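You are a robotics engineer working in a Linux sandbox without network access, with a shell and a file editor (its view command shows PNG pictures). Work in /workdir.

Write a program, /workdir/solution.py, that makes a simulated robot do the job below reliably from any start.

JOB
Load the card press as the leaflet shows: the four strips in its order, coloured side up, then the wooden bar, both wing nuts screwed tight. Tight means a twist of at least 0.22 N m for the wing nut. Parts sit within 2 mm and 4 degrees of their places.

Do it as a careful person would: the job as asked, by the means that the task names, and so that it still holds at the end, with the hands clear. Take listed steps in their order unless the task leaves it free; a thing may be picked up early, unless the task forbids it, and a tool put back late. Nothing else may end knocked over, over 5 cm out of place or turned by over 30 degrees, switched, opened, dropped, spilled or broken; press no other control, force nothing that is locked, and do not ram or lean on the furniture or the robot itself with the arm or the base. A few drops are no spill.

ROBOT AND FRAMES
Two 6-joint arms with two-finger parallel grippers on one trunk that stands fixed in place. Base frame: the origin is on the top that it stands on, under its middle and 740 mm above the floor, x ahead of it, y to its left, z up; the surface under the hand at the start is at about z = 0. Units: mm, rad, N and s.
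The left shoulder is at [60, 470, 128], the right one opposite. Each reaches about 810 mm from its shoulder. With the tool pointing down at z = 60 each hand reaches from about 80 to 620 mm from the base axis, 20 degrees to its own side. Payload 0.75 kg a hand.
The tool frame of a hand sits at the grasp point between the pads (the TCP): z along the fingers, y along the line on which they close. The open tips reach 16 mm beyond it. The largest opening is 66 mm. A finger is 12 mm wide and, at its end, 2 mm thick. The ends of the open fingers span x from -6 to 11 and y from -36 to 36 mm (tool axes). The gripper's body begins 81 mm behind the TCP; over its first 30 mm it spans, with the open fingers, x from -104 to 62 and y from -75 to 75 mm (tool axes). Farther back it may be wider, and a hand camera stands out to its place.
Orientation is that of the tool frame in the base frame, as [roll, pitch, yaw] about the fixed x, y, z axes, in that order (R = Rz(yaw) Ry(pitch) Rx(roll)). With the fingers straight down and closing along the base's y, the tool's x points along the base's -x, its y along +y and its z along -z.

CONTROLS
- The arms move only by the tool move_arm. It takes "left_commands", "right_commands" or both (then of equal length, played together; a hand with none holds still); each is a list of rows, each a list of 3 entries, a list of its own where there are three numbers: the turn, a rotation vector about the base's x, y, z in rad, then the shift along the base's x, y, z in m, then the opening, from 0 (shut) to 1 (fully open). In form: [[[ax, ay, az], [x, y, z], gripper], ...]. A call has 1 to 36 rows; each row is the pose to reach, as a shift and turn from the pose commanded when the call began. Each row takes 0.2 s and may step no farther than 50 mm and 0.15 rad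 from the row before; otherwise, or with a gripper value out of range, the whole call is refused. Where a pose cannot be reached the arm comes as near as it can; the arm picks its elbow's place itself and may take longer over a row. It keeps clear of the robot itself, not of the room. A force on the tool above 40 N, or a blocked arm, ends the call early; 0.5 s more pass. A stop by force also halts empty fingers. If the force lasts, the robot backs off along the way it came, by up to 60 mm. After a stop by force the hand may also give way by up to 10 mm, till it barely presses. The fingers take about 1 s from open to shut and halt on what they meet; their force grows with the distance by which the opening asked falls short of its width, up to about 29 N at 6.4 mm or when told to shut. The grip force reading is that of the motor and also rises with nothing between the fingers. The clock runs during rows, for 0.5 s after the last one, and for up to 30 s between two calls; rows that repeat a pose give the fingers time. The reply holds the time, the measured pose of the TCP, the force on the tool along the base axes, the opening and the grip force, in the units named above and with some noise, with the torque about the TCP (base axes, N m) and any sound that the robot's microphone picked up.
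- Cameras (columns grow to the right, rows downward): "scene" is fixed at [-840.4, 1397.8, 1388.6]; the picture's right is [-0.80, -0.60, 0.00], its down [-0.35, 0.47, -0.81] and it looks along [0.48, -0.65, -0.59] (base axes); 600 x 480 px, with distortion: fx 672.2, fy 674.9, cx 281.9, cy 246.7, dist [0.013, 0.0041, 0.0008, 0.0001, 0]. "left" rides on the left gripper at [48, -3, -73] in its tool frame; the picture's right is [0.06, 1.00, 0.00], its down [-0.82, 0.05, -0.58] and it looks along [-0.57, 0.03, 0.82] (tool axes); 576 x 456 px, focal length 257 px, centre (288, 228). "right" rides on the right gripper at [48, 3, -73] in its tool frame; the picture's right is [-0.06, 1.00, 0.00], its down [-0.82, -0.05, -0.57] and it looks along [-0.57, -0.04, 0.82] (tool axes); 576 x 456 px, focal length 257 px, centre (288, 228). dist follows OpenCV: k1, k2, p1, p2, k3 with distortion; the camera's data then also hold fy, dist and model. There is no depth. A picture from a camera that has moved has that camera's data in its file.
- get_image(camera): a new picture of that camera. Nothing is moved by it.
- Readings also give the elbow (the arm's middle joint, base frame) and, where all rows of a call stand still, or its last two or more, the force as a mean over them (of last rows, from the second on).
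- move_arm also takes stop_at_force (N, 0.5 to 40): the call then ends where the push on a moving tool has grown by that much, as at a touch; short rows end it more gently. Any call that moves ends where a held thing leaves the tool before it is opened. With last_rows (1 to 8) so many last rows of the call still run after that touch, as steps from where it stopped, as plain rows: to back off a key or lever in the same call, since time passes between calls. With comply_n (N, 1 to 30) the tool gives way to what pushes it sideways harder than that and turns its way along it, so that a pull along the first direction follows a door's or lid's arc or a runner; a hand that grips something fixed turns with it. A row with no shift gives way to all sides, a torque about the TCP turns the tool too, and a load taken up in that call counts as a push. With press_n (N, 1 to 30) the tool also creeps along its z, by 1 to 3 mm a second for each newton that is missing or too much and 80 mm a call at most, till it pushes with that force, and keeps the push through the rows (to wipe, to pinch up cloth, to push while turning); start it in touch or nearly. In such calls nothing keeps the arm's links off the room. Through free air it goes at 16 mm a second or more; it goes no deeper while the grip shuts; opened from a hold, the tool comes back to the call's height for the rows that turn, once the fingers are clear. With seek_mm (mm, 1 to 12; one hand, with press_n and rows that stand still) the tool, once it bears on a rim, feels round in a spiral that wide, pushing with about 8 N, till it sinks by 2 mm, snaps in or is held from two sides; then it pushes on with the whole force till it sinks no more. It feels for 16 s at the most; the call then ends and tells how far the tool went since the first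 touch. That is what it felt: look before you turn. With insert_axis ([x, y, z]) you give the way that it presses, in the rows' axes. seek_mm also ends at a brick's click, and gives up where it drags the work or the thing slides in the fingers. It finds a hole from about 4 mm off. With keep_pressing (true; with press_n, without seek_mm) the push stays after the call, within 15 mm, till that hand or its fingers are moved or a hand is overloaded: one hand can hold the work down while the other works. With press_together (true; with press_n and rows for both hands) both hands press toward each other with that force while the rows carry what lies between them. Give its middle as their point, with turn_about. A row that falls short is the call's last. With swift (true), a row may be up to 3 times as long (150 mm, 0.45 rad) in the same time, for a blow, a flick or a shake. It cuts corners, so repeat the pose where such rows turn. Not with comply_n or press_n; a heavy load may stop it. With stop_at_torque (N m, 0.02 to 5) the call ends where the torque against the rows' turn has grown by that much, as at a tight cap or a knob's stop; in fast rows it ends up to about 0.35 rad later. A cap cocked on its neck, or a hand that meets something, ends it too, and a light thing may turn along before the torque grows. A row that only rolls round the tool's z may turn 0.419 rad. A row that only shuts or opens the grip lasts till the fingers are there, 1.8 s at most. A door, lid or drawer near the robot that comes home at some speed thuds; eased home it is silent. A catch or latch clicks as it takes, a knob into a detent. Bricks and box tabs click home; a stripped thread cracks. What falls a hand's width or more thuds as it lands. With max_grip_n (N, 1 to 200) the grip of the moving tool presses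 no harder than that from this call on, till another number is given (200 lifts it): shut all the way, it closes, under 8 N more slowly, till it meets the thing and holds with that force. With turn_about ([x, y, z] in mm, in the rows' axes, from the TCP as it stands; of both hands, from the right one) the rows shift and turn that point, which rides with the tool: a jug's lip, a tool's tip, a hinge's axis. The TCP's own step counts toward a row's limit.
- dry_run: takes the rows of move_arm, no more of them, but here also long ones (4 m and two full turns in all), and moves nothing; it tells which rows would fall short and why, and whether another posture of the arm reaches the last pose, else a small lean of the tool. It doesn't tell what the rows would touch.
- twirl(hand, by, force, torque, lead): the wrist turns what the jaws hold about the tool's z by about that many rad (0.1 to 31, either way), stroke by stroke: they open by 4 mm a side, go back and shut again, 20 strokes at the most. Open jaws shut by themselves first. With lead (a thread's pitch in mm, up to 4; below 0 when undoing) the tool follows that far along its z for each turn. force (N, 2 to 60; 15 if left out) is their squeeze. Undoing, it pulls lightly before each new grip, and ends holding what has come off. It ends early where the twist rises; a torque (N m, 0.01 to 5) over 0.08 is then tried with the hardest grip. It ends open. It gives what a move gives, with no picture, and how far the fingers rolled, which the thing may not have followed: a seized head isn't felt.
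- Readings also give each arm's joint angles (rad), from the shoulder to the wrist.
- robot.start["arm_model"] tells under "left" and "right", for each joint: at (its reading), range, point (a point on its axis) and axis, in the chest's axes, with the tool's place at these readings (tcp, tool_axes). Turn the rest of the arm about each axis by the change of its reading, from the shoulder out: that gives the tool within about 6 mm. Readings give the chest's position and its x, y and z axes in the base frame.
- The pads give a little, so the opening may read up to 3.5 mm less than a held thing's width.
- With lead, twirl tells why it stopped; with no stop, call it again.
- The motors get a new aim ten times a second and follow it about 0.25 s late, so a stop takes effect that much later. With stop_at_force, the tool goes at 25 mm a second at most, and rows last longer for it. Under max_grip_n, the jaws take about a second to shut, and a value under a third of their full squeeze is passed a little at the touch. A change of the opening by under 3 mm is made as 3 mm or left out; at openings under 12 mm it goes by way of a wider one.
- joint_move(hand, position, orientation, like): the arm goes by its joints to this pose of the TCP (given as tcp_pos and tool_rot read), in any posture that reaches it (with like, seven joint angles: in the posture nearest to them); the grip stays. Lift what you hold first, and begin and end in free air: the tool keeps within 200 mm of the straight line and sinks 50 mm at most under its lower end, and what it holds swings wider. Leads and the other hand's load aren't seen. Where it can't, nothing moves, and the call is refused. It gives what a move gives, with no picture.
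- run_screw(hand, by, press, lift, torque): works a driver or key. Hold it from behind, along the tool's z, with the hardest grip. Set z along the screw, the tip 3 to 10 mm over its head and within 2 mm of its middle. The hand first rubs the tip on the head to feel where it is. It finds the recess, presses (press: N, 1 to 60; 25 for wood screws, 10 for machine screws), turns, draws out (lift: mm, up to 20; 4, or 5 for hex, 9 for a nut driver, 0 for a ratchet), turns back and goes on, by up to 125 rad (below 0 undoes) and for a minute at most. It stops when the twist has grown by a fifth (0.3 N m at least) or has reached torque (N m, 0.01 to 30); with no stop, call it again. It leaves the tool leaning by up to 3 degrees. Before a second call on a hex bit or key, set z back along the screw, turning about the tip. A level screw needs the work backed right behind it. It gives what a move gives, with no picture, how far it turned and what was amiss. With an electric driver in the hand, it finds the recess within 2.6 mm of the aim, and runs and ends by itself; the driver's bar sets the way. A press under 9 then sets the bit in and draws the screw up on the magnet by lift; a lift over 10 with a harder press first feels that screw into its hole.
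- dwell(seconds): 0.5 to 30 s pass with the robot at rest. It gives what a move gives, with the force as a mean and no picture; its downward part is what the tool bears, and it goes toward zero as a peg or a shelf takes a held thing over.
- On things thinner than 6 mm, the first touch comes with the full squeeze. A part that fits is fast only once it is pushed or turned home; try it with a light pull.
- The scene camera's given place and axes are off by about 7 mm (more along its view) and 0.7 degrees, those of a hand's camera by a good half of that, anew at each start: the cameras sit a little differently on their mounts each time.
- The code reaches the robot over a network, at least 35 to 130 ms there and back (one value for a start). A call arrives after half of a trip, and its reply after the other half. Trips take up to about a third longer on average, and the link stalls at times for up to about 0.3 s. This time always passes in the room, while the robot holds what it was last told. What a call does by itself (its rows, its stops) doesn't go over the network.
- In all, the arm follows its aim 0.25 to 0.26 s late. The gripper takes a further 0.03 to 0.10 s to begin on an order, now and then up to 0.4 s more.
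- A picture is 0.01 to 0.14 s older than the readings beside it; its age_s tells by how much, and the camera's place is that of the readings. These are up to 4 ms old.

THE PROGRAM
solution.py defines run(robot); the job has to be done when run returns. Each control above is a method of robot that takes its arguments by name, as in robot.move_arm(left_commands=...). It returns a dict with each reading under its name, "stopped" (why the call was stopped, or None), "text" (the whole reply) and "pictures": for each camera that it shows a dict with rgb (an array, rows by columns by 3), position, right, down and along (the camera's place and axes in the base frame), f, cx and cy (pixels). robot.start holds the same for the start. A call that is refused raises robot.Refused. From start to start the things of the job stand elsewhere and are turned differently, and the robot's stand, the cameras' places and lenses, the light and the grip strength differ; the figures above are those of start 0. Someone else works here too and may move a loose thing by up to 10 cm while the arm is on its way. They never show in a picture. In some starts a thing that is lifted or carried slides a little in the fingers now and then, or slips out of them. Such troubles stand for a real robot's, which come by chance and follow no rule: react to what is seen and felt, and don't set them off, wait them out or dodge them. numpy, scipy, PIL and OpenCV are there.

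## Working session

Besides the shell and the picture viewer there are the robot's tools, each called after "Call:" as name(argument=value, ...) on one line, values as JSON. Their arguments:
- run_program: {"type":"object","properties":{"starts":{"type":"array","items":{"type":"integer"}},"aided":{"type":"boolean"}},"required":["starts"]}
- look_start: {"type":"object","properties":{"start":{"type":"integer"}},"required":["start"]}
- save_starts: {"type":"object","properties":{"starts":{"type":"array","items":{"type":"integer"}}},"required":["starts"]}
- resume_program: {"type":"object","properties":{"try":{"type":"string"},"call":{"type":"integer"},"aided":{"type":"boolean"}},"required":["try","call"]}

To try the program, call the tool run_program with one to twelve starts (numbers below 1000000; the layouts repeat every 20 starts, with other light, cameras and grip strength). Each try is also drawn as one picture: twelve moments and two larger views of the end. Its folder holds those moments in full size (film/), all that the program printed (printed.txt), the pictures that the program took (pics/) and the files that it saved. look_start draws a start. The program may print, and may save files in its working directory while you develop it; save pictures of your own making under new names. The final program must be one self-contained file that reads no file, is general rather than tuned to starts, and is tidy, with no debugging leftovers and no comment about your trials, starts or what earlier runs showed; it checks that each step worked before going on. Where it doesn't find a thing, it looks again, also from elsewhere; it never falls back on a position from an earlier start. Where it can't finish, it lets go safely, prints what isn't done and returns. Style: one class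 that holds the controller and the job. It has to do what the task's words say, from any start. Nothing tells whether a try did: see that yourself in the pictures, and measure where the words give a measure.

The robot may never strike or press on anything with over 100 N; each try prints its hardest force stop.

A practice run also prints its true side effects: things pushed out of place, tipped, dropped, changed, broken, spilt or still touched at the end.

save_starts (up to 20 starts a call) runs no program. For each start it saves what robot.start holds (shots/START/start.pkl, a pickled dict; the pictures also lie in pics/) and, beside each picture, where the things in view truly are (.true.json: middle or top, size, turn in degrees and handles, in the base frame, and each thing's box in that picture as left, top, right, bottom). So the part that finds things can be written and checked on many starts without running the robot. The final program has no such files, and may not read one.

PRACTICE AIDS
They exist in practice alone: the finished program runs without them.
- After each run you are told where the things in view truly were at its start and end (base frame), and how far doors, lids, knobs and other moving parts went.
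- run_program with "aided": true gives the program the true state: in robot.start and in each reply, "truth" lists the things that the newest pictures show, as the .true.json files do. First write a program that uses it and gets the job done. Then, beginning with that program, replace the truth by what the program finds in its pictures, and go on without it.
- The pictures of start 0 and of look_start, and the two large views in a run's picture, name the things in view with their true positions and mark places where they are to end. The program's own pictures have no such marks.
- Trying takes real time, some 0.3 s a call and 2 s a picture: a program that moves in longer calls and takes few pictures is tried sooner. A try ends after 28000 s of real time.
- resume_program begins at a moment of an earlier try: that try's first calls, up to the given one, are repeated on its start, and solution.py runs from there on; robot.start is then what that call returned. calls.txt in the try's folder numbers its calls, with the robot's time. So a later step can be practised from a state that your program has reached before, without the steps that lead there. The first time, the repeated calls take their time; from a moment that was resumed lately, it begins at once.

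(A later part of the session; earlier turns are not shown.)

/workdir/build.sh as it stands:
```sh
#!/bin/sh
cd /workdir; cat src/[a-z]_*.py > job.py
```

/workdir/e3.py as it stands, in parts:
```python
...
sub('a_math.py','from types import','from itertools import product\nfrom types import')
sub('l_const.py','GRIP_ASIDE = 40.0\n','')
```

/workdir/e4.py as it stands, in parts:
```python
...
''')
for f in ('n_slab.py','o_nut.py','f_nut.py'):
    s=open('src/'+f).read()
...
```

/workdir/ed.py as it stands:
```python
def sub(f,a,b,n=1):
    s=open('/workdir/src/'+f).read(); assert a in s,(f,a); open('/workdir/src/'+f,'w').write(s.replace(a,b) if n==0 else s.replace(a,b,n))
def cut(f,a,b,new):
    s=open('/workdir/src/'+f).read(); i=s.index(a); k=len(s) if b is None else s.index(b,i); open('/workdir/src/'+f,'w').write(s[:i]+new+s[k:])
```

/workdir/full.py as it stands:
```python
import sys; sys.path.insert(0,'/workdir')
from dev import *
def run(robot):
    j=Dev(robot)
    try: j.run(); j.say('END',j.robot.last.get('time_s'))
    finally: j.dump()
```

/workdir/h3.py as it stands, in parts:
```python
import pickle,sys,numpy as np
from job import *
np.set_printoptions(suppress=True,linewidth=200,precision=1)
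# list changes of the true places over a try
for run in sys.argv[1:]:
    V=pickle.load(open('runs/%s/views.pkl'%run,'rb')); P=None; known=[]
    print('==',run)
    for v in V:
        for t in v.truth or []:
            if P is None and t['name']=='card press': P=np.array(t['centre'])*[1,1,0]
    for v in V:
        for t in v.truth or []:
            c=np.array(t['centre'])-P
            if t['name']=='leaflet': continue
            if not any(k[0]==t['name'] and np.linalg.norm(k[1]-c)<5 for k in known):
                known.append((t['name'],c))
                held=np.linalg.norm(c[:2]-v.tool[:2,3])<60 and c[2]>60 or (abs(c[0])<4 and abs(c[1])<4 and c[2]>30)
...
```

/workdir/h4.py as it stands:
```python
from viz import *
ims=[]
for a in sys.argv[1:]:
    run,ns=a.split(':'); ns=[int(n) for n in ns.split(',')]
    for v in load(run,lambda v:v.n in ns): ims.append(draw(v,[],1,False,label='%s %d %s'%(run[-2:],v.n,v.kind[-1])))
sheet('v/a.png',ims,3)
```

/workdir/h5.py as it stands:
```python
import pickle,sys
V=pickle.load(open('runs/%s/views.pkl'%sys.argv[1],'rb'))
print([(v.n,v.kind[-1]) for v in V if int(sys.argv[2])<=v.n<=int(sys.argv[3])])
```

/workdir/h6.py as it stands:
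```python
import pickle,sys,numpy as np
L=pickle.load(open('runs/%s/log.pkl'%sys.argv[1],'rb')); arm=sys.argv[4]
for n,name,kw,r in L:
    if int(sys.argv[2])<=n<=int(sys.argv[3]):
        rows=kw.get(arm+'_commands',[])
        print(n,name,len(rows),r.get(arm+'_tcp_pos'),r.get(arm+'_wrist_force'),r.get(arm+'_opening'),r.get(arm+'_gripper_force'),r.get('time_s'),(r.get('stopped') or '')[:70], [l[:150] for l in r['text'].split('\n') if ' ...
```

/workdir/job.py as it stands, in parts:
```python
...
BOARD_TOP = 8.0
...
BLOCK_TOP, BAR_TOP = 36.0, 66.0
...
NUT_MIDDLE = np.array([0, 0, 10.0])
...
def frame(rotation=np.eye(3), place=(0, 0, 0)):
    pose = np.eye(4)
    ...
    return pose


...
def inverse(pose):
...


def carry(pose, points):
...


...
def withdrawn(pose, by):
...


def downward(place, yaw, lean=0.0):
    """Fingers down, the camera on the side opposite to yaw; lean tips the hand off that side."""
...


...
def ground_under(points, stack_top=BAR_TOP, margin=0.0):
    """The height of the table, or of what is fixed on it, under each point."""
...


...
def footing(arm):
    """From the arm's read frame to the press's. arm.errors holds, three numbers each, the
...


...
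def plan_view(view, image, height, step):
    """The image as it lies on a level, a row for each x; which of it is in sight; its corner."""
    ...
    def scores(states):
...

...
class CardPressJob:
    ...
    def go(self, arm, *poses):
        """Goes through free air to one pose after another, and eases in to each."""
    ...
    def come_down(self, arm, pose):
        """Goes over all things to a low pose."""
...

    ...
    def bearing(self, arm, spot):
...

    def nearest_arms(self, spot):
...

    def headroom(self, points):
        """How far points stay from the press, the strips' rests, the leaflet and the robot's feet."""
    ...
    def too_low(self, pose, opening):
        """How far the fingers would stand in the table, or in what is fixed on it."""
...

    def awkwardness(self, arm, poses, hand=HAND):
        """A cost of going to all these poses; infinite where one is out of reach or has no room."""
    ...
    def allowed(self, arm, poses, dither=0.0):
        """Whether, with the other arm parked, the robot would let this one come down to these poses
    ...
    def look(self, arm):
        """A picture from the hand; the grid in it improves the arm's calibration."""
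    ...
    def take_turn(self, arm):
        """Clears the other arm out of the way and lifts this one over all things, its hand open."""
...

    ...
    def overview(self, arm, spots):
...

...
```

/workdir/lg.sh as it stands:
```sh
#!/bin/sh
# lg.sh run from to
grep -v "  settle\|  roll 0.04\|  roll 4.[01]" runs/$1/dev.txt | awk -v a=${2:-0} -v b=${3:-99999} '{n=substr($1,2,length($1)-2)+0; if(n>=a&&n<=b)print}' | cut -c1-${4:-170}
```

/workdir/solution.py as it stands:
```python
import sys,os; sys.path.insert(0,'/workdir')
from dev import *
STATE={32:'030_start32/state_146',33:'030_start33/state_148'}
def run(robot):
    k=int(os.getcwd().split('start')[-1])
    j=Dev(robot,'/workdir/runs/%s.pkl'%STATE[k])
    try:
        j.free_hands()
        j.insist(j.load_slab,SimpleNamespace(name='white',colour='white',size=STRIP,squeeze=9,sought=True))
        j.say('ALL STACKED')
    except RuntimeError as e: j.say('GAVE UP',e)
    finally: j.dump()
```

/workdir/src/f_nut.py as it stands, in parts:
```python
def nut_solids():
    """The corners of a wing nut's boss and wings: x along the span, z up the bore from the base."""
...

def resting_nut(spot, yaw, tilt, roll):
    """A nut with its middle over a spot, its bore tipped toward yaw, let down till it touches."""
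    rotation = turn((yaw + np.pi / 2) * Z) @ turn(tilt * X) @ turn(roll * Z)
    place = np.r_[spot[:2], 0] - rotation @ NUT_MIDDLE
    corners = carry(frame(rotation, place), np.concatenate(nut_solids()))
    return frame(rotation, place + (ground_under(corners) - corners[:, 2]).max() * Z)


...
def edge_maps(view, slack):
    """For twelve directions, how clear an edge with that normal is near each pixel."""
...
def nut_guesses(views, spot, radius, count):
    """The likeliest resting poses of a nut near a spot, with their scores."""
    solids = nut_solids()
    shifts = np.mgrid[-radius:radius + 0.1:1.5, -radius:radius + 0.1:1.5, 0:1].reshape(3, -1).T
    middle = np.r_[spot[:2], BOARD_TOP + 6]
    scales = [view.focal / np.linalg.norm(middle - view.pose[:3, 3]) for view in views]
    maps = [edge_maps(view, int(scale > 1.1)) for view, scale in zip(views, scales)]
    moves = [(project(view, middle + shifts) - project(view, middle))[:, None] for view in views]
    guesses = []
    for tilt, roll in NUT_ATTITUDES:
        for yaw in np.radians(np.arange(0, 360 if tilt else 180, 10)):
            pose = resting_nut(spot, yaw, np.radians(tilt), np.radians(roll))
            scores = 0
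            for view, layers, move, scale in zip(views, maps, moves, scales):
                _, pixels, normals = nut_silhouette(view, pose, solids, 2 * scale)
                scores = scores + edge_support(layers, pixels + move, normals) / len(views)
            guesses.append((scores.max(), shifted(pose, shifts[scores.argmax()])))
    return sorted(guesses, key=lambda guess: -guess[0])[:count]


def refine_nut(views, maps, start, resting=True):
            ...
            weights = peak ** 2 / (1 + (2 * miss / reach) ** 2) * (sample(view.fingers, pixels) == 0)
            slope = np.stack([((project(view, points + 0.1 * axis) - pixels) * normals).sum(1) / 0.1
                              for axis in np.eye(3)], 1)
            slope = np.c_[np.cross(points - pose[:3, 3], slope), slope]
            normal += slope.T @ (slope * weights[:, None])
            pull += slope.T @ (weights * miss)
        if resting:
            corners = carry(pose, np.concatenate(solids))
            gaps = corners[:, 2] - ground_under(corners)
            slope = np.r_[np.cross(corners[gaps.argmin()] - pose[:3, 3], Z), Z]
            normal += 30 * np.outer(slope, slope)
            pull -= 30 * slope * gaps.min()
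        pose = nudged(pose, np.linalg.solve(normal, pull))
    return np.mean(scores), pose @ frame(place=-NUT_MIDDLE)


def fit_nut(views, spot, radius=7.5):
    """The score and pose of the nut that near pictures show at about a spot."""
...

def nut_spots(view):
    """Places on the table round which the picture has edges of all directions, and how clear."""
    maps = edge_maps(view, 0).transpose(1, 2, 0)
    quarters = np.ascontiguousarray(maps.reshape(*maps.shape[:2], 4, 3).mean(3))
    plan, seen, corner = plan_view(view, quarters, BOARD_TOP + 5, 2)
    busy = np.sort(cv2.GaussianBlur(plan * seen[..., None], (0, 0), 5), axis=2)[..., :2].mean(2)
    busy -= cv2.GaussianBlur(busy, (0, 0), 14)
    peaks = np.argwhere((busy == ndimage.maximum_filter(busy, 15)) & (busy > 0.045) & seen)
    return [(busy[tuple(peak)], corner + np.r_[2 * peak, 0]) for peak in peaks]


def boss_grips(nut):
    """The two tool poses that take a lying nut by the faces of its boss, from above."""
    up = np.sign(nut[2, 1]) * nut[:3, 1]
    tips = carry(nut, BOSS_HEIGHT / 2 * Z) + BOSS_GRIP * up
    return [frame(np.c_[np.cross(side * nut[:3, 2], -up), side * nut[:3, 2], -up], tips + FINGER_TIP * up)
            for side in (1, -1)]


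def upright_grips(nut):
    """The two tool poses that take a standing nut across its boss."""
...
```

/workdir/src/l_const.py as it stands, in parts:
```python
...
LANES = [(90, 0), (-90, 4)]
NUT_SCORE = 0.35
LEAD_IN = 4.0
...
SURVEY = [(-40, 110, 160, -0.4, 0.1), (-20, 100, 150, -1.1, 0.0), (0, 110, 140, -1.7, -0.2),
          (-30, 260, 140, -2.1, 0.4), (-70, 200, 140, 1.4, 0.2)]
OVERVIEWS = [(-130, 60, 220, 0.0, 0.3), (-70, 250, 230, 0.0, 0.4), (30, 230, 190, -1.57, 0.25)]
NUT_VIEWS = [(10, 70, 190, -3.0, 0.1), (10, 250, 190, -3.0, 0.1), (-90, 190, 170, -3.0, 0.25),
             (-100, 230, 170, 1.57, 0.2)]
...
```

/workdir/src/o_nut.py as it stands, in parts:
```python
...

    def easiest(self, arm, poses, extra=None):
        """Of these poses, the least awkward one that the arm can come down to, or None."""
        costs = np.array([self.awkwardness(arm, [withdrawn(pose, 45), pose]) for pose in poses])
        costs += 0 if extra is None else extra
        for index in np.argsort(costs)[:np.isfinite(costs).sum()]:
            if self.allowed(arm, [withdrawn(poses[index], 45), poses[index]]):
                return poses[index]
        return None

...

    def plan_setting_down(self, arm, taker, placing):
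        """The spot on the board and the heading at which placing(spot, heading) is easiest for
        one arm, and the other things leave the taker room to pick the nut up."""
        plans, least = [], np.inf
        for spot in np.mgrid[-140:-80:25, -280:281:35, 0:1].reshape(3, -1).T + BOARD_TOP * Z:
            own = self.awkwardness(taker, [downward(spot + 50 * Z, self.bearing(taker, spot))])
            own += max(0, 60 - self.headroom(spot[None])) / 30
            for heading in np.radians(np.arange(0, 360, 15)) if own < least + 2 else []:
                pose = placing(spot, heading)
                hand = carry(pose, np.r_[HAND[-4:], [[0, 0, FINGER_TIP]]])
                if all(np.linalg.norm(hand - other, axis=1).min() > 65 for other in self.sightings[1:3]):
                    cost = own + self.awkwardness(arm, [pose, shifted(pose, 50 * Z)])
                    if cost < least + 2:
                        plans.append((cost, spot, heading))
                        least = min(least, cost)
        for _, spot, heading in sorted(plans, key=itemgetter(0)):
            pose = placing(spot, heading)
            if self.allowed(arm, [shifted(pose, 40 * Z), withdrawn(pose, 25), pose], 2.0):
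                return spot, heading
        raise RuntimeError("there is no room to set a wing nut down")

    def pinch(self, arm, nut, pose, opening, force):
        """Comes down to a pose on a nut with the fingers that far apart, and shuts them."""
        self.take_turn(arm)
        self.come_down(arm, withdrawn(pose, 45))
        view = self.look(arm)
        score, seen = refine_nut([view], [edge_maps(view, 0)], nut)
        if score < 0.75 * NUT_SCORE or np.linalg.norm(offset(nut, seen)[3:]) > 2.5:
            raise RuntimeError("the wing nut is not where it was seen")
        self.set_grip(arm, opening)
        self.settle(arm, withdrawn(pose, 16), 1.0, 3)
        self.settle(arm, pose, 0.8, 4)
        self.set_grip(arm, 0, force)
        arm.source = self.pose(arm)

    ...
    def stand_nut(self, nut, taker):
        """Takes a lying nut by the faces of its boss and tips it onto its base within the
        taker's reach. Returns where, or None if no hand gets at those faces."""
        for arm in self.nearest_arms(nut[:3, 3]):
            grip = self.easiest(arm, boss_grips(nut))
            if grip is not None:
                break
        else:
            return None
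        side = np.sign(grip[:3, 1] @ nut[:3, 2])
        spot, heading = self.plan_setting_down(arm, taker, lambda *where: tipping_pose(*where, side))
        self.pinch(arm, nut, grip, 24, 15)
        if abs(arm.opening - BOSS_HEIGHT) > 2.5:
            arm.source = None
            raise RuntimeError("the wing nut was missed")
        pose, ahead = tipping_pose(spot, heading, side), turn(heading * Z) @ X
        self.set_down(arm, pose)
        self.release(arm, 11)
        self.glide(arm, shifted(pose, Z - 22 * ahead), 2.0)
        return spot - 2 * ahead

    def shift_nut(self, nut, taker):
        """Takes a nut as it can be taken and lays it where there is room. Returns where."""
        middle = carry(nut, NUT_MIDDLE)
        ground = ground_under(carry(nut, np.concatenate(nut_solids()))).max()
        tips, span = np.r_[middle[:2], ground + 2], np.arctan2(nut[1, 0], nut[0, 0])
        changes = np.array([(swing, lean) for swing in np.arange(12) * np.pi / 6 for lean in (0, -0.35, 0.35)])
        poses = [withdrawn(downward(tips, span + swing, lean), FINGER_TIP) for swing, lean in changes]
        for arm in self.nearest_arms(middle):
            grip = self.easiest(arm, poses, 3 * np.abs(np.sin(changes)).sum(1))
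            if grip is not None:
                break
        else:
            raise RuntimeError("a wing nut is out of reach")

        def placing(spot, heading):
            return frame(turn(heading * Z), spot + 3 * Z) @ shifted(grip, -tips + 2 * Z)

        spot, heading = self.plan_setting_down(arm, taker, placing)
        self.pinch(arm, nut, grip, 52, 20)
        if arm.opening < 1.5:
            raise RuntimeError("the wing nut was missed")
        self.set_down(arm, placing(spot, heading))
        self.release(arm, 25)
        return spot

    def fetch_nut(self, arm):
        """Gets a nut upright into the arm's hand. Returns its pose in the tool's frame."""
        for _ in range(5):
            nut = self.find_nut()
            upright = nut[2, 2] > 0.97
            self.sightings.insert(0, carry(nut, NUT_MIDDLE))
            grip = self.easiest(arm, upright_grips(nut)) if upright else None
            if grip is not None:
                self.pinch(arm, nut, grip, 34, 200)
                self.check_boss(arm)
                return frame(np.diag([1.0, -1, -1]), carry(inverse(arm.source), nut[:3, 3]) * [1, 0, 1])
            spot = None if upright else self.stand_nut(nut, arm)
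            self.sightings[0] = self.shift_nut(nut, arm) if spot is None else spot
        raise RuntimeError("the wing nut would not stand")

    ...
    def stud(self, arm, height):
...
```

```bash
cd /workdir; cat > /tmp/p.py <<'EOF'
from ed import *
sub('f_nut.py','''    return frame(rotation, place + (ground_under(corners) - corners[:, 2]).max() * Z)''',
'''    ground = np.minimum(ground_under(corners), ground_under(spot) + 10)
    return frame(rotation, place + (ground - corners[:, 2]).max() * Z)''')
sub('f_nut.py','middle = np.r_[spot[:2], BOARD_TOP + 6]','middle = np.r_[spot[:2], ground_under(spot) + 6]')
sub('f_nut.py','''            gaps = corners[:, 2] - ground_under(corners)
''','''            gaps = corners[:, 2] - np.minimum(ground_under(corners), pose[2, 3] + 3)
''')
cut('f_nut.py','def nut_spots','def boss_grips','''def nut_spots(view):
    """Places on the table or the bar round which the picture has edges of all directions, and how clear."""
    maps = edge_maps(view, 0).transpose(1, 2, 0)
    quarters = np.ascontiguousarray(maps.reshape(*maps.shape[:2], 4, 3).mean(3))
    for level in (BOARD_TOP, BAR_TOP):
        plan, seen, corner = plan_view(view, quarters, level + 5, 2)
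        busy = np.sort(cv2.GaussianBlur(plan * seen[..., None], (0, 0), 5), axis=2)[..., :2].mean(2)
        busy -= cv2.GaussianBlur(busy, (0, 0), 14)
        for peak in np.argwhere((busy == ndimage.maximum_filter(busy, 15)) & (busy > 0.045) & seen):
            spot = corner + np.r_[2 * peak, 0]
            if abs(ground_under(spot) - level) <= 10:
                yield busy[tuple(peak)], spot


''')
cut('o_nut.py','    def easiest','    def plan_setting_down','''    def easiest(self, arm, poses, extra=0.0, opening=0.0):
        """Of these poses, the least awkward one that the arm can come down to, or None."""
        costs = np.array([self.awkwardness(arm, [withdrawn(pose, 45), pose]) for pose in poses]) + extra
        costs[[max(self.too_low(pose, share * opening) for share in (0.5, 1)) > 4 for pose in poses]] = np.inf
        for index in np.argsort(costs)[:np.isfinite(costs).sum()]:
            if self.allowed(arm, [withdrawn(poses[index], 45), poses[index]]):
                return poses[index]
        return None

    def sweep(self, spots, least_room):
        """The places where loose nuts seem to lie, the likeliest first, with their scores."""
        found, taken = [], [self.stud(arm, BAR_TOP) for arm in self.arms if arm.threaded]
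        for arm in sorted(self.arms, key=lambda arm: arm.parked):
            for view in self.overview(arm, spots):
                for busy, spot in nut_spots(view):
                    room = self.headroom(spot[None])
                    if (room >= least_room and carry(inverse(footing(arm)), spot)[0] > 20
                            and all(np.linalg.norm(spot - stud) > 25 for stud in taken)):
                        score, pose = nut_guesses([view], spot, 9, 1)[0]
                        found.append((score + 4 * busy - 0.2 * (room < 25), carry(pose, NUT_MIDDLE)))
        places = []
        for score, spot in sorted(found, key=lambda sighting: -sighting[0]):
            if all(np.linalg.norm(spot - other) > 22 for _, other in places):
                seen = sum(np.linalg.norm(spot - other) < 12 for _, other in found)
                places.append((score + 0.05 * min(seen - 1, 4), spot))
        return sorted(places, key=lambda place: -place[0])

    def close_views(self, spot):
        """Near pictures of a spot from two sides, or from one where no arm gets to both."""
        changes = np.array(list(product((0, -0.8, 0.8, -1.6, 1.6, 3), (0, -0.3, 0.3, -0.6), (0, 35))))
        plans = []
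        for arm in self.nearest_arms(spot):
            self.take_turn(arm)
            poses = [self.easiest(arm, [downward([*spot[:2], ground_under(spot) + 54 + higher],
                                                 self.bearing(arm, spot) + aside + swing, lean + back)
                                        for swing, back, higher in changes], np.abs(changes) @ [0.8, 2, 0.1])
                     for lean, aside in ((0.4, -0.5), (-0.1, 0.5))]
            plans.append((arm, [pose for pose in poses if pose is not None]))
            if len(plans[-1][1]) == 2:
                break
        arm, poses = max(plans, key=lambda plan: len(plan[1]))
        views = []
        for pose in poses:
            if not views:
                self.take_turn(arm)
                self.come_down(arm, withdrawn(pose, 45))
            self.go(arm, pose)
            views.append(self.look(arm))
        return views

    def find_nut(self):
        """The pose of a loose nut: looks where one was last seen, then searches ever closer."""
        empty = []
        for spots, least_score, least_room in ((None, 0, 0), (NUT_VIEWS, 0.65, 6), (OVERVIEWS + SURVEY, 0.5, 0)):
            if spots is not None:
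                self.sightings = [spot for score, spot in self.sweep(spots, least_room) if score > least_score
                                  and all(np.linalg.norm(spot - other) > 6 for other in empty)]
            for spot in self.sightings[:1 if spots is None else 6]:
                del self.sightings[0]
                views = self.close_views(spot)
                score, nut = fit_nut(views, spot) if views else (0, None)
                if score > NUT_SCORE:
                    return nut
                empty.append(spot)
        raise RuntimeError("no loose wing nut was found")

''')
sub('o_nut.py','own += max(0, 60 - self.headroom(spot[None])) / 30','own += max(0, 60 - self.headroom(spot[None])) / 30 + abs(spot[1]) / 200')
sub('o_nut.py','[3:]) > 2.5:\n            raise RuntimeError("the wing nut is not where','[3:]) > 3.5:\n            raise RuntimeError("the wing nut is not where')
sub('o_nut.py','self.easiest(arm, boss_grips(nut))','self.easiest(arm, boss_grips(nut), opening=24)')
sub('o_nut.py','3 * np.abs(np.sin(changes)).sum(1))','3 * np.abs(np.sin(changes)).sum(1), 52)')
sub('o_nut.py','self.easiest(arm, upright_grips(nut)) if','self.easiest(arm, upright_grips(nut), opening=34) if')
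sub('o_nut.py','''        ground = ground_under(carry(nut, np.concatenate(nut_solids()))).max()
        tips, span = np.r_[middle[:2], ground + 2], np.arctan2(nut[1, 0], nut[0, 0])''','''        ground = ground_under(carry(nut, np.concatenate(nut_solids())))
        tips, span = np.r_[middle[:2], ground[ground < middle[2]].max() + 2], np.arctan2(nut[1, 0], nut[0, 0])''')
sub('l_const.py','NUT_SCORE = 0.35','NUT_SCORE = 0.36')
EOF
python /tmp/p.py; ./build.sh; cp full.py solution.py; python -c "import job"
```

```text
(no output)
```

```bash
cd /workdir; python - <<'EOF'
from ed import *
sub('o_nut.py','''        ground = ground_under(carry(nut, np.concatenate(nut_solids())))
        tips, span = np.r_[middle[:2], ground[ground < middle[2]].max() + 2], np.arctan2(nut[1, 0], nut[0, 0])''','''        grounds = ground_under(carry(nut, np.concatenate(nut_solids())))
        tips = np.r_[middle[:2], grounds.max(where=grounds < middle[2], initial=0) + 2]
        span = np.arctan2(nut[1, 0], nut[0, 0])''')
EOF
./build.sh; cp full.py solution.py; python -c "import job"
```

```text
(no output)
```

Call:
run_program(starts=[36,37,38,39,40,41,42,43,44,45], aided=true)

```text
start 36: the program ran to its end; ended at 1493 s after 634 calls; force stops 0; side effects: none; picture: runs/033_start36/film.png
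truly, at the start (base frame, mm): card strip middle [224.0, -245.0, 20.0], turned -90.0 degrees; card strip middle [314.0, 235.0, 20.0], turned -90.0 degrees; card strip middle [224.0, 235.0, 20.0], turned -90.0 degrees; card strip middle [314.0, -245.0, 20.0], turned -90.0 degrees; press bar middle [71.0, 252.0, 17.0], turned -34.0 degrees; wing nut middle [110.0, -202.0, 16.0], turned -44.0 degrees; wing nut middle [73.0, -316.0, 16.0], turned 0.0 degrees; leaflet middle [487.0, -6.0, 133.0], turned -88.0 degrees; card press middle [239.0, -5.0, 43.0], turned -90.0 degrees; press board middle [219.0, -5.0, 9.0], turned -90.0 degrees
truly, at the end (base frame, mm): card strip middle [238.0, -5.0, 37.0], turned -90.0 degrees; card strip middle [238.0, -5.0, 40.0], turned -90.0 degrees; card strip middle [239.0, -6.0, 43.0], turned -90.0 degrees; card strip middle [240.0, -6.0, 46.0], turned -90.0 degrees; press bar middle [240.0, -5.0, 57.0], turned -90.0 degrees; wing nut middle [239.0, -85.0, 76.0], turned 0.0 degrees; wing nut middle [239.0, 75.0, 76.0], turned -130.0 degrees
Trying again: the right hand was stopped in row 5 (right hand): the held thing left the tool; the commanded pose is now the measured one
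Trying again: the right hand was stopped in row 5 (right hand): the held thing left the tool; the commanded pose is now the measured one
Trying again: the right hand was stopped in row 7 (right hand): the held thing left the tool; the commanded pose is now the measured one
Done: red, white, blue, black, the bar and both wing nuts.

start 37: the program ran to its end; ended at 2012 s after 738 calls; force stops 0; side effects: none; picture: runs/033_start37/film.png
truly, at the start (base frame, mm): card strip middle [324.0, -145.0, 20.0], turned -90.0 degrees; card strip middle [414.0, 335.0, 20.0], turned -90.0 degrees; card strip middle [324.0, 335.0, 20.0], turned -90.0 degrees; card strip middle [414.0, -145.0, 20.0], turned -90.0 degrees; press bar middle [140.0, 250.0, 15.0], turned 180.0 degrees; wing nut middle [199.0, -163.0, 16.0], turned -84.0 degrees; wing nut middle [249.0, -250.0, 16.0], turned 45.0 degrees; card press middle [339.0, 95.0, 43.0], turned -90.0 degrees; press board middle [319.0, 95.0, 9.0], turned -90.0 degrees; leaflet middle [595.0, 96.0, 133.0], turned -91.0 degrees
truly, at the end (base frame, mm): card strip middle [344.0, 102.0, 38.0], turned -90.0 degrees; card strip middle [344.0, 102.0, 40.0], turned -90.0 degrees; card strip middle [344.0, 103.0, 43.0], turned -90.0 degrees; card strip middle [344.0, 103.0, 46.0], turned -90.0 degrees; press bar middle [344.0, 103.0, 57.0], turned 90.0 degrees; wing nut middle [205.0, -152.0, 16.0], turned -84.0 degrees; wing nut middle [345.0, 22.0, 78.0], turned -29.0 degrees; card press middle [345.0, 102.0, 43.0], turned -90.0 degrees; press board middle [324.0, 103.0, 9.0], turned -90.0 degrees
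Trying again: something is in the right hand's way
Trying again: something is in the right hand's way
Trying again: something is in the right hand's way
Trying again: something is in the right hand's way
Trying again: something is in the right hand's way
Trying again: the wing nut does not come tight
Trying again: the wing nut does not come tight
Gave up, as the right hand was stopped in row 18 (right hand): the held thing left the tool; the commanded pose is now the measured one. Not done: the right wing nut, the left wing nut.

start 38: the program ran to its end; ended at 1230 s after 491 calls; force stops 0; side effects: none; picture: runs/033_start38/film.png
truly, at the start (base frame, mm): card strip middle [324.0, -245.0, 20.0], turned -90.0 degrees; card strip middle [414.0, 235.0, 20.0], turned -90.0 degrees; card strip middle [324.0, 235.0, 20.0], turned -90.0 degrees; card strip middle [414.0, -245.0, 20.0], turned -90.0 degrees; press bar middle [192.0, 262.0, 17.0], turned -100.0 degrees; wing nut middle [235.0, -9.0, 16.0], turned 40.0 degrees; wing nut middle [236.0, -316.0, 16.0], turned -173.0 degrees; card press middle [339.0, -5.0, 43.0], turned -90.0 degrees; press board middle [319.0, -5.0, 9.0], turned -90.0 degrees; leaflet middle [591.0, -9.0, 133.0], turned -92.0 degrees
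truly, at the end (base frame, mm): card strip middle [339.0, -6.0, 37.0], turned -90.0 degrees; card strip middle [340.0, -5.0, 40.0], turned -90.0 degrees; card strip middle [339.0, -4.0, 43.0], turned -90.0 degrees; card strip middle [340.0, -5.0, 46.0], turned -90.0 degrees; press bar middle [340.0, -4.0, 57.0], turned -90.0 degrees; wing nut middle [339.0, 75.0, 76.0], turned -120.0 degrees; wing nut middle [339.0, -85.0, 76.0], turned -25.0 degrees
Done: red, white, blue, black, the bar and both wing nuts.

start 39: the program ran to its end; ended at 1560 s after 627 calls; force stops 0; side effects: none; picture: runs/033_start39/film.png
truly, at the start (base frame, mm): card strip middle [324.0, -295.0, 20.0], turned -90.0 degrees; card strip middle [414.0, 185.0, 20.0], turned -90.0 degrees; card strip middle [324.0, 185.0, 20.0], turned -90.0 degrees; card strip middle [414.0, -295.0, 20.0], turned -90.0 degrees; press bar middle [141.0, 199.0, 15.0], turned -23.0 degrees; wing nut middle [240.0, -49.0, 16.0], turned 169.0 degrees; wing nut middle [192.0, -386.0, 16.0], turned -100.0 degrees; card press middle [339.0, -55.0, 43.0], turned -90.0 degrees; press board middle [319.0, -55.0, 9.0], turned -90.0 degrees; leaflet middle [593.0, -66.0, 133.0], turned -89.0 degrees
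truly, at the end (base frame, mm): card strip middle [340.0, -56.0, 37.0], turned -90.0 degrees; card strip middle [340.0, -56.0, 40.0], turned -90.0 degrees; card strip middle [339.0, -56.0, 46.0], turned -90.0 degrees; press bar middle [340.0, -54.0, 57.0], turned -90.0 degrees; wing nut middle [339.0, -135.0, 76.0], turned 169.0 degrees; wing nut middle [340.0, 25.0, 76.0], turned -52.0 degrees
Trying again: the left hand was stopped in row 5 (left hand): the held thing left the tool; the commanded pose is now the measured one
Trying again: the right hand was stopped in row 5 (right hand): the held thing left the tool; the commanded pose is now the measured one
Trying again: the wing nut would not go onto its stud
Trying again: the left hand was stopped in row 4 (left hand): the held thing left the tool; the commanded pose is now the measured one
Done: red, white, blue, black, the bar and both wing nuts.

start 40: the program ran to its end; ended at 1509 s after 620 calls; force stops 0; side effects: none; picture: runs/033_start40/film.png
truly, at the start (base frame, mm): card strip middle [324.0, -245.0, 20.0], turned -90.0 degrees; card strip middle [414.0, 235.0, 20.0], turned -90.0 degrees; card strip middle [324.0, 235.0, 20.0], turned -90.0 degrees; card strip middle [414.0, -245.0, 20.0], turned -90.0 degrees; press bar middle [152.0, 257.0, 16.0], turned -162.0 degrees; wing nut middle [235.0, 77.0, 16.0], turned 24.0 degrees; wing nut middle [246.0, -363.0, 11.0], turned -75.0 degrees; card press middle [339.0, -5.0, 43.0], turned -90.0 degrees; press board middle [319.0, -5.0, 9.0], turned -90.0 degrees; leaflet middle [590.0, 19.0, 133.0], turned -91.0 degrees
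truly, at the end (base frame, mm): card strip middle [340.0, -4.0, 37.0], turned -90.0 degrees; card strip middle [339.0, -5.0, 40.0], turned -90.0 degrees; card strip middle [339.0, -4.0, 43.0], turned -90.0 degrees; card strip middle [339.0, -4.0, 46.0], turned -90.0 degrees; press bar middle [339.0, -3.0, 57.0], turned 90.0 degrees; wing nut middle [339.0, -84.0, 76.0], turned 160.0 degrees; wing nut middle [339.0, 76.0, 76.0], turned -112.0 degrees
Trying again: the right hand was stopped in row 5 (right hand): the held thing left the tool; the commanded pose is now the measured one
Trying again: the right hand was stopped in row 5 (right hand): the held thing left the tool; the commanded pose is now the measured one
Trying again: the right hand was stopped in row 5 (right hand): the held thing left the tool; the commanded pose is now the measured one
Trying again: the left hand was stopped in row 5 (left hand): the held thing left the tool; the commanded pose is now the measured one
Done: red, white, blue, black, the bar and both wing nuts.

start 41: the program ran to its end; ended at 1617 s after 690 calls; force stops 1, the hardest at 48 N; side effects: none; picture: runs/033_start41/film.png
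truly, at the start (base frame, mm): card strip middle [374.0, -195.0, 20.0], turned -90.0 degrees; card strip middle [464.0, 285.0, 20.0], turned -90.0 degrees; card strip middle [374.0, 285.0, 20.0], turned -90.0 degrees; card strip middle [464.0, -195.0, 20.0], turned -90.0 degrees; press bar middle [232.0, 221.0, 17.0], turned 148.0 degrees; wing nut middle [225.0, -212.0, 14.0], turned 146.0 degrees; wing nut middle [225.0, -287.0, 12.0], turned 25.0 degrees; card press middle [389.0, 45.0, 43.0], turned -90.0 degrees; press board middle [369.0, 45.0, 9.0], turned -90.0 degrees; leaflet middle [636.0, 89.0, 133.0], turned -90.0 degrees
truly, at the end (base frame, mm): card strip middle [389.0, 46.0, 37.0], turned -90.0 degrees; card strip middle [389.0, 46.0, 43.0], turned -90.0 degrees; card strip middle [389.0, 46.0, 46.0], turned -90.0 degrees; press bar middle [390.0, 46.0, 57.0], turned 90.0 degrees; wing nut middle [389.0, 126.0, 76.0], turned 9.0 degrees; wing nut middle [389.0, -34.0, 76.0], turned 159.0 degrees
Trying again: something is in the right hand's way
Trying again: something is in the right hand's way
Trying again: something is in the right hand's way
Trying again: something is in the right hand's way
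Trying again: the right hand was stopped in row 5 (right hand): the force on the tool passed its limit at 48 N (the readings are from after the stop); the commanded pose is now the measured one
Done: red, white, blue, black, the bar and both wing nuts.

start 42: the program ran to its end; ended at 1237 s after 503 calls; force stops 0; side effects: none; picture: runs/033_start42/film.png
truly, at the start (base frame, mm): card strip middle [324.0, -145.0, 20.0], turned -90.0 degrees; card strip middle [414.0, 335.0, 20.0], turned -90.0 degrees; card strip middle [324.0, 335.0, 20.0], turned -90.0 degrees; card strip middle [414.0, -145.0, 20.0], turned -90.0 degrees; press bar middle [151.0, 272.0, 16.0], turned -173.0 degrees; wing nut middle [226.0, -167.0, 16.0], turned -165.0 degrees; wing nut middle [257.0, -244.0, 16.0], turned 18.0 degrees; card press middle [339.0, 95.0, 43.0], turned -90.0 degrees; press board middle [319.0, 95.0, 9.0], turned -90.0 degrees; leaflet middle [585.0, 76.0, 133.0], turned -89.0 degrees
truly, at the end (base frame, mm): card strip middle [339.0, 95.0, 37.0], turned -90.0 degrees; card strip middle [339.0, 96.0, 43.0], turned -90.0 degrees; card strip middle [340.0, 95.0, 46.0], turned -90.0 degrees; press bar middle [339.0, 96.0, 57.0], turned 89.0 degrees; wing nut middle [339.0, 15.0, 76.0], turned -23.0 degrees; wing nut middle [340.0, 175.0, 76.0], turned -113.0 degrees; card press middle [339.0, 95.0, 43.0], turned -90.0 degrees; press board middle [319.0, 95.0, 9.0], turned -90.0 degrees
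Done: red, white, blue, black, the bar and both wing nuts.

start 43: the program ran to its end; ended at 1852 s after 775 calls; force stops 1, the hardest at 40 N; side effects: none; picture: runs/033_start43/film.png
truly, at the start (base frame, mm): card strip middle [324.0, -245.0, 20.0], turned -90.0 degrees; card strip middle [414.0, 235.0, 20.0], turned -90.0 degrees; card strip middle [324.0, 235.0, 20.0], turned -90.0 degrees; card strip middle [414.0, -245.0, 20.0], turned -90.0 degrees; press bar middle [171.0, 221.0, 17.0], turned 161.0 degrees; wing nut middle [186.0, -166.0, 16.0], turned 160.0 degrees; wing nut middle [159.0, -280.0, 9.0], turned -151.0 degrees; card press middle [339.0, -5.0, 43.0], turned -90.0 degrees; press board middle [319.0, -5.0, 9.0], turned -90.0 degrees; leaflet middle [589.0, -5.0, 133.0], turned -90.0 degrees
truly, at the end (base frame, mm): card strip middle [339.0, -5.0, 37.0], turned -90.0 degrees; card strip middle [339.0, -4.0, 40.0], turned -90.0 degrees; card strip middle [339.0, -4.0, 43.0], turned -90.0 degrees; card strip middle [339.0, -5.0, 46.0], turned -90.0 degrees; press bar middle [339.0, -4.0, 57.0], turned 90.0 degrees; wing nut middle [340.0, 76.0, 76.0], turned -99.0 degrees; wing nut middle [339.0, -84.0, 76.0], turned -24.0 degrees
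Trying again: the left hand was stopped in row 5 (left hand): the held thing left the tool; the commanded pose is now the measured one
Trying again: the right hand was stopped in row 16 (right hand): the held thing left the tool; the commanded pose is now the measured one
Trying again: the right hand was stopped in row 20 (right hand): the held thing left the tool; the commanded pose is now the measured one
Trying again: something is in the right hand's way
Trying again: the right hand was stopped in row 5 (right hand): the force on the tool passed its limit at 40 N (the readings are from after the stop); the commanded pose is now the measured one
Trying again: something is in the right hand's way
Done: red, white, blue, black, the bar and both wing nuts.

start 44: the program ran to its end; ended at 1260 s after 513 calls; force stops 0; side effects: none; picture: runs/033_start44/film.png
truly, at the start (base frame, mm): card strip middle [374.0, -195.0, 20.0], turned -90.0 degrees; card strip middle [464.0, 285.0, 20.0], turned -90.0 degrees; card strip middle [374.0, 285.0, 20.0], turned -90.0 degrees; card strip middle [464.0, -195.0, 20.0], turned -90.0 degrees; press bar middle [268.0, 252.0, 17.0], turned 69.0 degrees; wing nut middle [280.0, -40.0, 16.0], turned 160.0 degrees; wing nut middle [131.0, -275.0, 8.0], turned 98.0 degrees; card press middle [389.0, 45.0, 43.0], turned -90.0 degrees; press board middle [369.0, 45.0, 9.0], turned -90.0 degrees; leaflet middle [641.0, 157.0, 133.0], turned -91.0 degrees
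truly, at the end (base frame, mm): card strip middle [389.0, 45.0, 37.0], turned -90.0 degrees; card strip middle [389.0, 46.0, 40.0], turned -90.0 degrees; card strip middle [389.0, 46.0, 43.0], turned -90.0 degrees; card strip middle [389.0, 45.0, 46.0], turned -90.0 degrees; press bar middle [389.0, 46.0, 57.0], turned 90.0 degrees; wing nut middle [389.0, -35.0, 76.0], turned -100.0 degrees; wing nut middle [389.0, 125.0, 76.0], turned -103.0 degrees
Done: red, white, blue, black, the bar and both wing nuts.

start 45: the program ran to its end; ended at 3144 s after 1088 calls; force stops 0; side effects: none; picture: runs/033_start45/film.png
truly, at the start (base frame, mm): card strip middle [324.0, -245.0, 20.0], turned -90.0 degrees; card strip middle [414.0, 235.0, 20.0], turned -90.0 degrees; card strip middle [324.0, 235.0, 20.0], turned -90.0 degrees; card strip middle [414.0, -245.0, 20.0], turned -90.0 degrees; press bar middle [197.0, 255.0, 17.0], turned -80.0 degrees; wing nut middle [211.0, -8.0, 16.0], turned -87.0 degrees; wing nut middle [80.0, -279.0, 8.0], turned 130.0 degrees; card press middle [339.0, -5.0, 43.0], turned -90.0 degrees; press board middle [319.0, -5.0, 9.0], turned -90.0 degrees; leaflet middle [595.0, 5.0, 133.0], turned -90.0 degrees
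truly, at the end (base frame, mm): card strip middle [339.0, -4.0, 37.0], turned -90.0 degrees; card strip middle [339.0, -4.0, 40.0], turned -90.0 degrees; card strip middle [339.0, -4.0, 43.0], turned -90.0 degrees; card strip middle [338.0, -4.0, 46.0], turned -90.0 degrees; press bar middle [339.0, -4.0, 57.0], turned -90.0 degrees; wing nut middle [399.0, 42.0, 18.0], turned 0.0 degrees; wing nut middle [338.0, -85.0, 76.0], turned 177.0 degrees
Trying again: the wing nut does not come tight
Trying again: the wing nut does not come tight
Trying again: the wing nut does not come tight
Trying again: the wing nut does not come tight
Trying again: the wing nut does not come tight
Trying again: the wing nut does not come tight
Trying again: the wing nut does not come tight
Gave up, as the wing nut does not come tight. Not done: the left wing nut.
```

```bash
cd /workdir; ./lg.sh 033_start45 300 560 170 | grep -v "  roll" | head -90; python h3.py 033_start45
```

```text
[333] TEXT ['stopped in row 30 (right hand): the torque grew by the amount asked; the commanded pose is now the measured one']
[348]  on_stud 0.55 [ -0.3 -80.4  66.6] [ -0.4 -80.4  76.6] yaw -180 tilt 1 roll 87 span 177 truth [ -1. -80.  76.] yaw 177 tilt 0 z [66.0, 86.0]
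[348] mark fasten left t= None
[353]  on_stud 0.10 [ 1.1 78.3 71. ] [ 0.4 79.  80.9] yaw 137 tilt 6 roll -27 span 20 truth [ -1. -80.  76.] yaw 177 tilt 0 z [66.0, 86.0]
[362]  fit_nut 0.56 [-127.9    0.2   15.9] yaw -177 tilt 91 roll 19 span -88 truth [-128.    0.   16.] yaw -87 tilt 90 z [2.0, 29.0]
[364] plan [-115.  -35.    8.] 330.0 2.9s
[368]  recheck 0.66 [ 0.1 -0.2 -0.2]
[377] pinch right miss [-0.6 -1.3  0.2] [ 0.  -0.1  0.1] F [ 1.3  2.8 -0.3] open 9.9 14.7 
[384] set_down miss [-0.1  0.2  0.1] [ 0.2 -0.  -0.1] F [ 0.3  0.7 -0.1] open 9.9 15.0 
[396]  fit_nut 0.39 [-115.5  -34.3   18.5] yaw -175 tilt 4 roll -43 span -128 truth [-116.  -34.   18.] yaw 53 tilt 0 z [8.0, 28.0]
[401]  recheck 0.48 [-1.9 -1.7  0.5]
[408] pinch left miss [-0.1 -1.  -0.3] [-0.1  0.1  0.1] F [ 0.4 -0.6  0. ] open 14.9 25.1 
[408]   boss 14.9 at [-115.   -35.2   25.7] F [ 0.4 -0.6  0. ]
[408] mark start_nut t= 981.4
[409]   boss 14.9 at [-114.8  -36.1  121.8] F [-0.5  2.4 -1.4]
[411]   boss 14.9 at [  0.3  78.5 105.5] F [ 0.6 -2.7  1.3]
[415]  feel 1.4 miss [ 1.6 -0.6  0.3] [-0.7 -0.5  0.2] F [1.8 0.3 3.6] open 14.9 25.2 
[417]   boss 14.9 at [-2.8 77.6 98.6] F [ 0.5  0.  -0.8]
[419] started [-0.08 74.92 79.89] F [ 0.3 -1.   0.4]
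[419] mark screw t= 1020.5
[424]  on_stud 0.19 [ 3.  78.7 70.6] [ 1.  79.1 80.4] yaw 167 tilt 12 roll -61 span 17 truth [-2. 61. 72.] yaw -5 tilt 120 z [60.0, 84.0]
[505] TROUBLE the wing nut does not come tight
[507] mark fasten left t= 1300.7
[512]  on_stud 0.08 [ 1.6 77.3 67.2] [ 0.6 78.  77.1] yaw 144 tilt 7 roll -48 span 6 truth [60. 47. 18.] yaw 0 tilt 180 z [8.0, 28.0]
== 033_start45
257 close_views wing nut [-116.  -71.   18.] 111.0 0
394 close_views wing nut [-116.  -34.   18.] 53.0 0
510 nut_on_stud wing nut [60. 47. 18.] 0.0 180
```

```bash
cd /workdir; python h6.py 033_start45 408 426 left; python h5.py 033_start45 390 430; python h4.py 033_start45:394,396,401,422,424,510
```

```text
408 move_arm 3 [223.5, -42.9, 24.9] [0.4, -0.6, 0.0] 14.9 25.1 981.4  []
409 move_arm 6 [224.0, -43.6, 120.9] [-0.5, 2.4, -1.4] 14.9 24.6 983.2  []
410 move_arm 29 [338.8, 71.5, 112.6] [1.4, -1.2, -1.0] 14.9 24.8 989.6  []
411 move_arm 4 [339.9, 71.5, 104.7] [0.6, -2.7, 1.3] 14.9 24.6 991.0  []
412 move_arm 13 [340.7, 73.4, 94.9] [-0.9, 1.1, -0.9] 14.9 25.1 994.3  []
413 move_arm 13 [338.2, 73.8, 95.2] [-0.2, 0.4, -1.0] 14.9 24.9 997.5  []
414 move_arm 13 [339.2, 74.7, 97.6] [1.2, -0.6, -0.7] 14.9 24.9 1000.7  []
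415 move_arm 36 [341.1, 73.2, 93.7] [1.8, 0.3, 3.6] 14.9 25.2 1008.6  []
416 move_arm 24 [336.5, 68.9, 93.9] [-0.5, -1.9, 6.8] 14.9 24.5 1014.0  []
417 move_arm 15 [336.8, 70.6, 97.8] [0.5, 0.0, -0.8] 14.9 24.9 1017.6  []
418 move_arm 2 [338.4, 68.4, 96.4] [1.9, -2.1, 1.2] 14.9 25.1 1018.7  []
419 move_arm 3 [338.4, 68.6, 96.3] [0.3, -1.0, 0.4] 65.9 0.1 1020.5  []
420 move_arm 3 [336.6, 70.2, 122.5] [-0.3, 0.4, -1.9] 65.9 0.1 1021.8  []
421 move_arm 14 [338.6, 71.9, 123.6] [-1.4, 1.4, -0.2] 65.9 0.2 1025.2  []
422 get_image 0 None None None None None  []
423 move_arm 14 [338.7, 72.2, 123.7] [-1.1, 1.4, -0.2] 65.9 0.0 1029.0  []
424 get_image 0 None None None None None  []
425 move_arm 2 [338.7, 72.4, 123.6] [-1.5, 1.1, -0.3] 65.9 0.0 1030.7  []
426 move_arm 16 [341.5, 72.6, 88.6] [0.7, 0.1, -0.5] 65.9 0.0 1034.5  []
[(394, 'close_views'), (396, 'close_views'), (401, 'pinch'), (422, 'nut_on_stud'), (424, 'nut_on_stud')]
```

View /workdir/v/a.png

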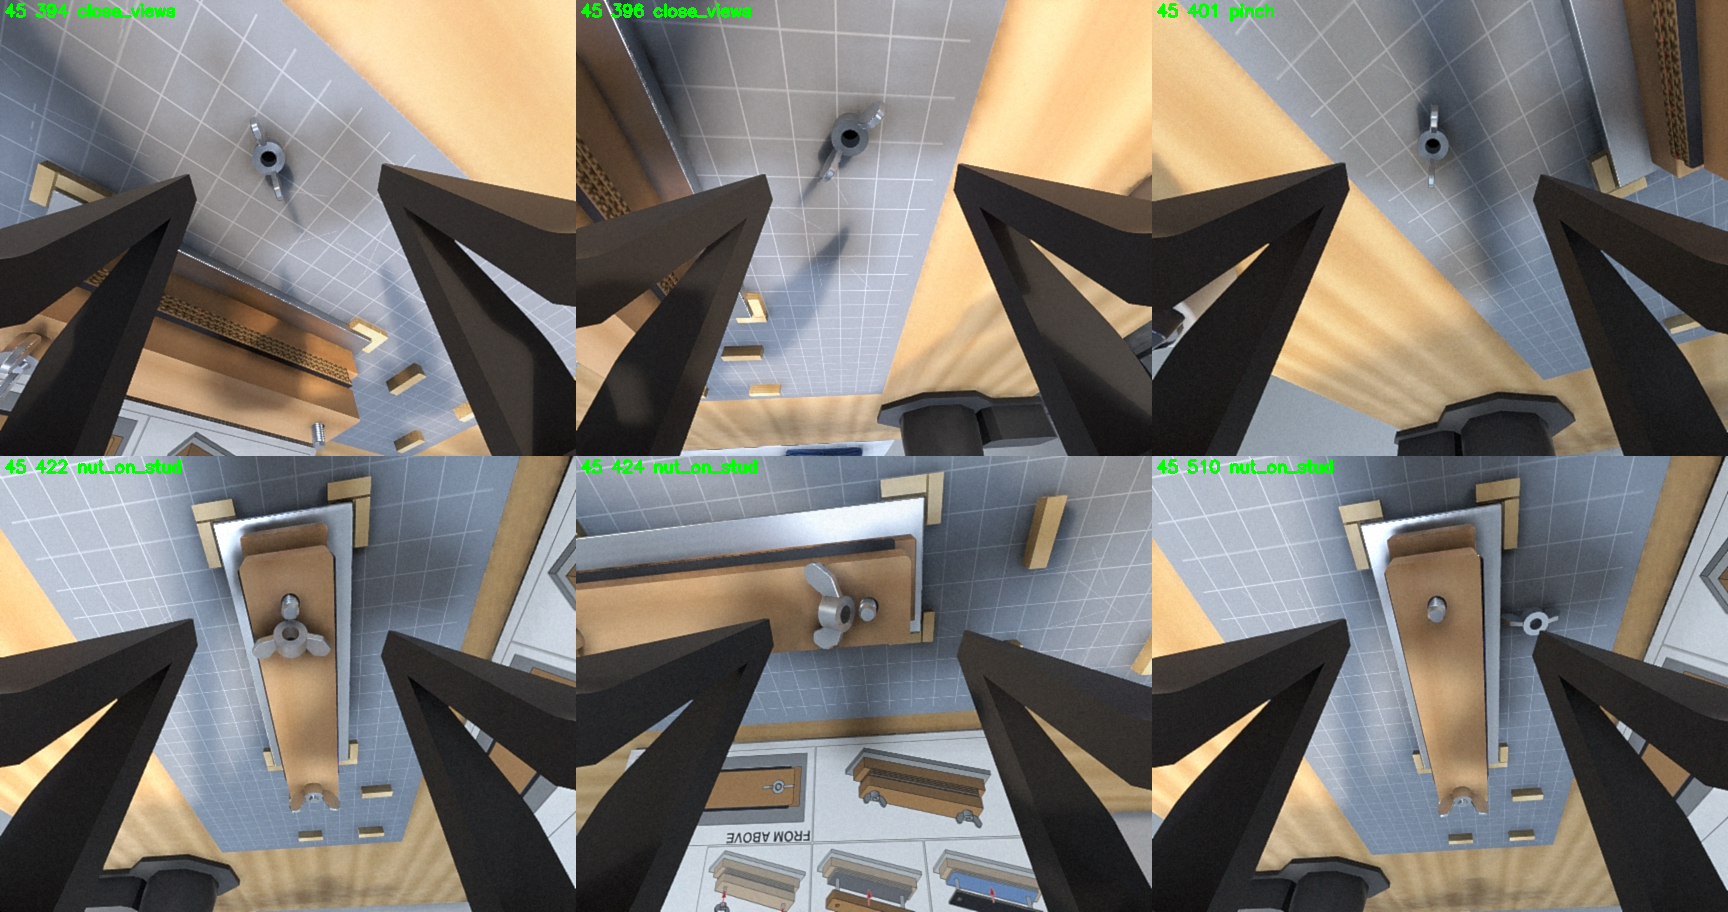

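```bash
cd /workdir; ./lg.sh 033_start37 190 520 170 | grep -v "  roll\|boss" | head -100; python h3.py 033_start37
```

```text
[191]  feel 1.4 miss [-0.2 -0.2 -8.5] [-0.2 -0.2 -0.1] F [ 0.3 -0.3 -1.4] open 41.4 23.2 
[192]   left holes [ -0.5  79.2  68.5  -0.5 -80.8  69.7] slip [ 1.6 -0.2 -0.3] [-0.5  0.  -0.4] F [ 0.3 -0.3 -1.4] 41.4
[194]   left holes [  1.3  78.1  52.1   1.  -81.9  52.6] slip [-1.4  0.2  0. ] [-0.8  0.1  0.4] F [ 1.5 -1.3  0.4] 41.4
[197] wood stacked True
[197] mark fasten right t= None
[204]  on_stud 0.10 [  1.4 -77.5  73. ] [  1.2 -78.2  82.9] yaw -107 tilt 4 roll -85 span 78 truth [-140. -255.   16.] yaw -84 tilt 90 z [2.0, 29.0]
[223] sightings ['1.20 [ -88. -342.]', '1.12 [-141. -256.]', '0.30 [-168.  355.]']
[231]  fit_nut 0.72 [ -88.6 -342.8   16.7] yaw -44 tilt 86 roll -19 span 45 truth [ -89. -343.   16.] yaw 45 tilt 90 z [2.0, 29.0]
[233] plan [-115.  -70.    8.] 345.0 0.9s
[236]  recheck 0.78 [ 0.  -0.1  0. ]
[242] pinch right miss [ 0.2 -0.1  0.2] [-0.  -0.1  0.1] F [-0.1  1.   3.3] open 8.6 20.7 
[249] set_down miss [0.5 1.1 1. ] [ 0.3 -0.  -0.1] F [-1.2  2.2 -0.5] open 8.6 20.9 
[260]  fit_nut 0.59 [-115.8  -70.9   18.1] yaw 96 tilt 1 roll 85 span 91 truth [-116.  -71.   18.] yaw 91 tilt 0 z [8.0, 28.0]
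[266]  recheck 0.66 [-0.1  2.3  1.4]
[275] pinch right miss [ 0.4 -1.2  0.1] [-0.2  0.  -0.2] F [-0.5 -1.7 -0.7] open 14.8 30.1 
[275] mark start_nut t= 623.3
[280]  feel 1.4 miss [-0.4 -3.3 -0.4] [-0.1  0.  -0. ] F [-2.1 -3.4  6. ] open 14.8 30.0 
[284] started [ -0.95 -81.07  71.02] F [-1.2 -0.4 -0.2]
[284] mark screw t= 653.1
[289]  on_stud 0.69 [ -0.4 -80.8  73. ] [ -0.4 -80.8  83. ] yaw 103 tilt 0 roll -89 span 104 truth [  0. -80.  83.] yaw -76 tilt 0 z [72.0, 93.0]
[312] TROUBLE something is in the right hand's way
[314] mark fasten right t= 737.3
[318]  on_stud 0.63 [ -0.5 -80.7  71.5] [ -0.6 -80.7  81.5] yaw -173 tilt 1 roll 87 span 4 truth [ -1. -81.  81.] yaw -176 tilt 0 z [71.0, 91.0]
[327] TROUBLE something is in the right hand's way
[329] mark fasten right t= 778.5
[333]  on_stud 0.61 [ -0.4 -80.6  70.7] [ -0.4 -80.6  80.7] yaw 57 tilt 0 roll 27 span 174 truth [ -1. -81.  80.] yaw -7 tilt 0 z [70.0, 90.0]
[343] TROUBLE something is in the right hand's way
[345] mark fasten right t= 821.5
[350]  on_stud 0.53 [ -0.8 -80.7  69.3] [ -0.8 -80.6  79.3] yaw 124 tilt 1 roll -26 span 8 truth [ -1. -81.  80.] yaw -172 tilt 0 z [70.0, 90.0]
[363] TEXT ['stopped in row 16 (right hand): the torque grew by the amount asked; the commanded pose is now the measured one']
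[385] TROUBLE something is in the right hand's way
[387] mark fasten right t= 901.5
[391]  on_stud 0.16 [ -1.9 -81.5  72.9] [ -1.5 -81.2  82.8] yaw 36 tilt 3 roll -47 span 79 truth [  7. -68.  80.] yaw 124 tilt 0 z [69.0, 90.0]
[395] TROUBLE something is in the right hand's way
[397] mark fasten right t= 922.7
[402]  on_stud 0.18 [ -0.4 -80.8  70.1] [ -1.1 -80.9  80.1] yaw -172 tilt 4 roll -59 span 39 truth [  7. -68.  80.] yaw 130 tilt 0 z [69.0, 90.0]
== 033_start37
258 close_views wing nut [-116.  -71.   18.] 91.0 0
389 nut_on_stud card strip [ 7. 12. 37.] -89.0 0
389 nut_on_stud card strip [ 7. 12. 43.] -89.0 0
389 nut_on_stud press bar [ 8. 12. 57.] 90.0 0
389 nut_on_stud wing nut [-132. -245.   16.] -83.0 90
389 nut_on_stud card press [ 7. 12. 43.] -90.0 0
389 nut_on_stud press board [-14.  11.   9.] -90.0 0
```

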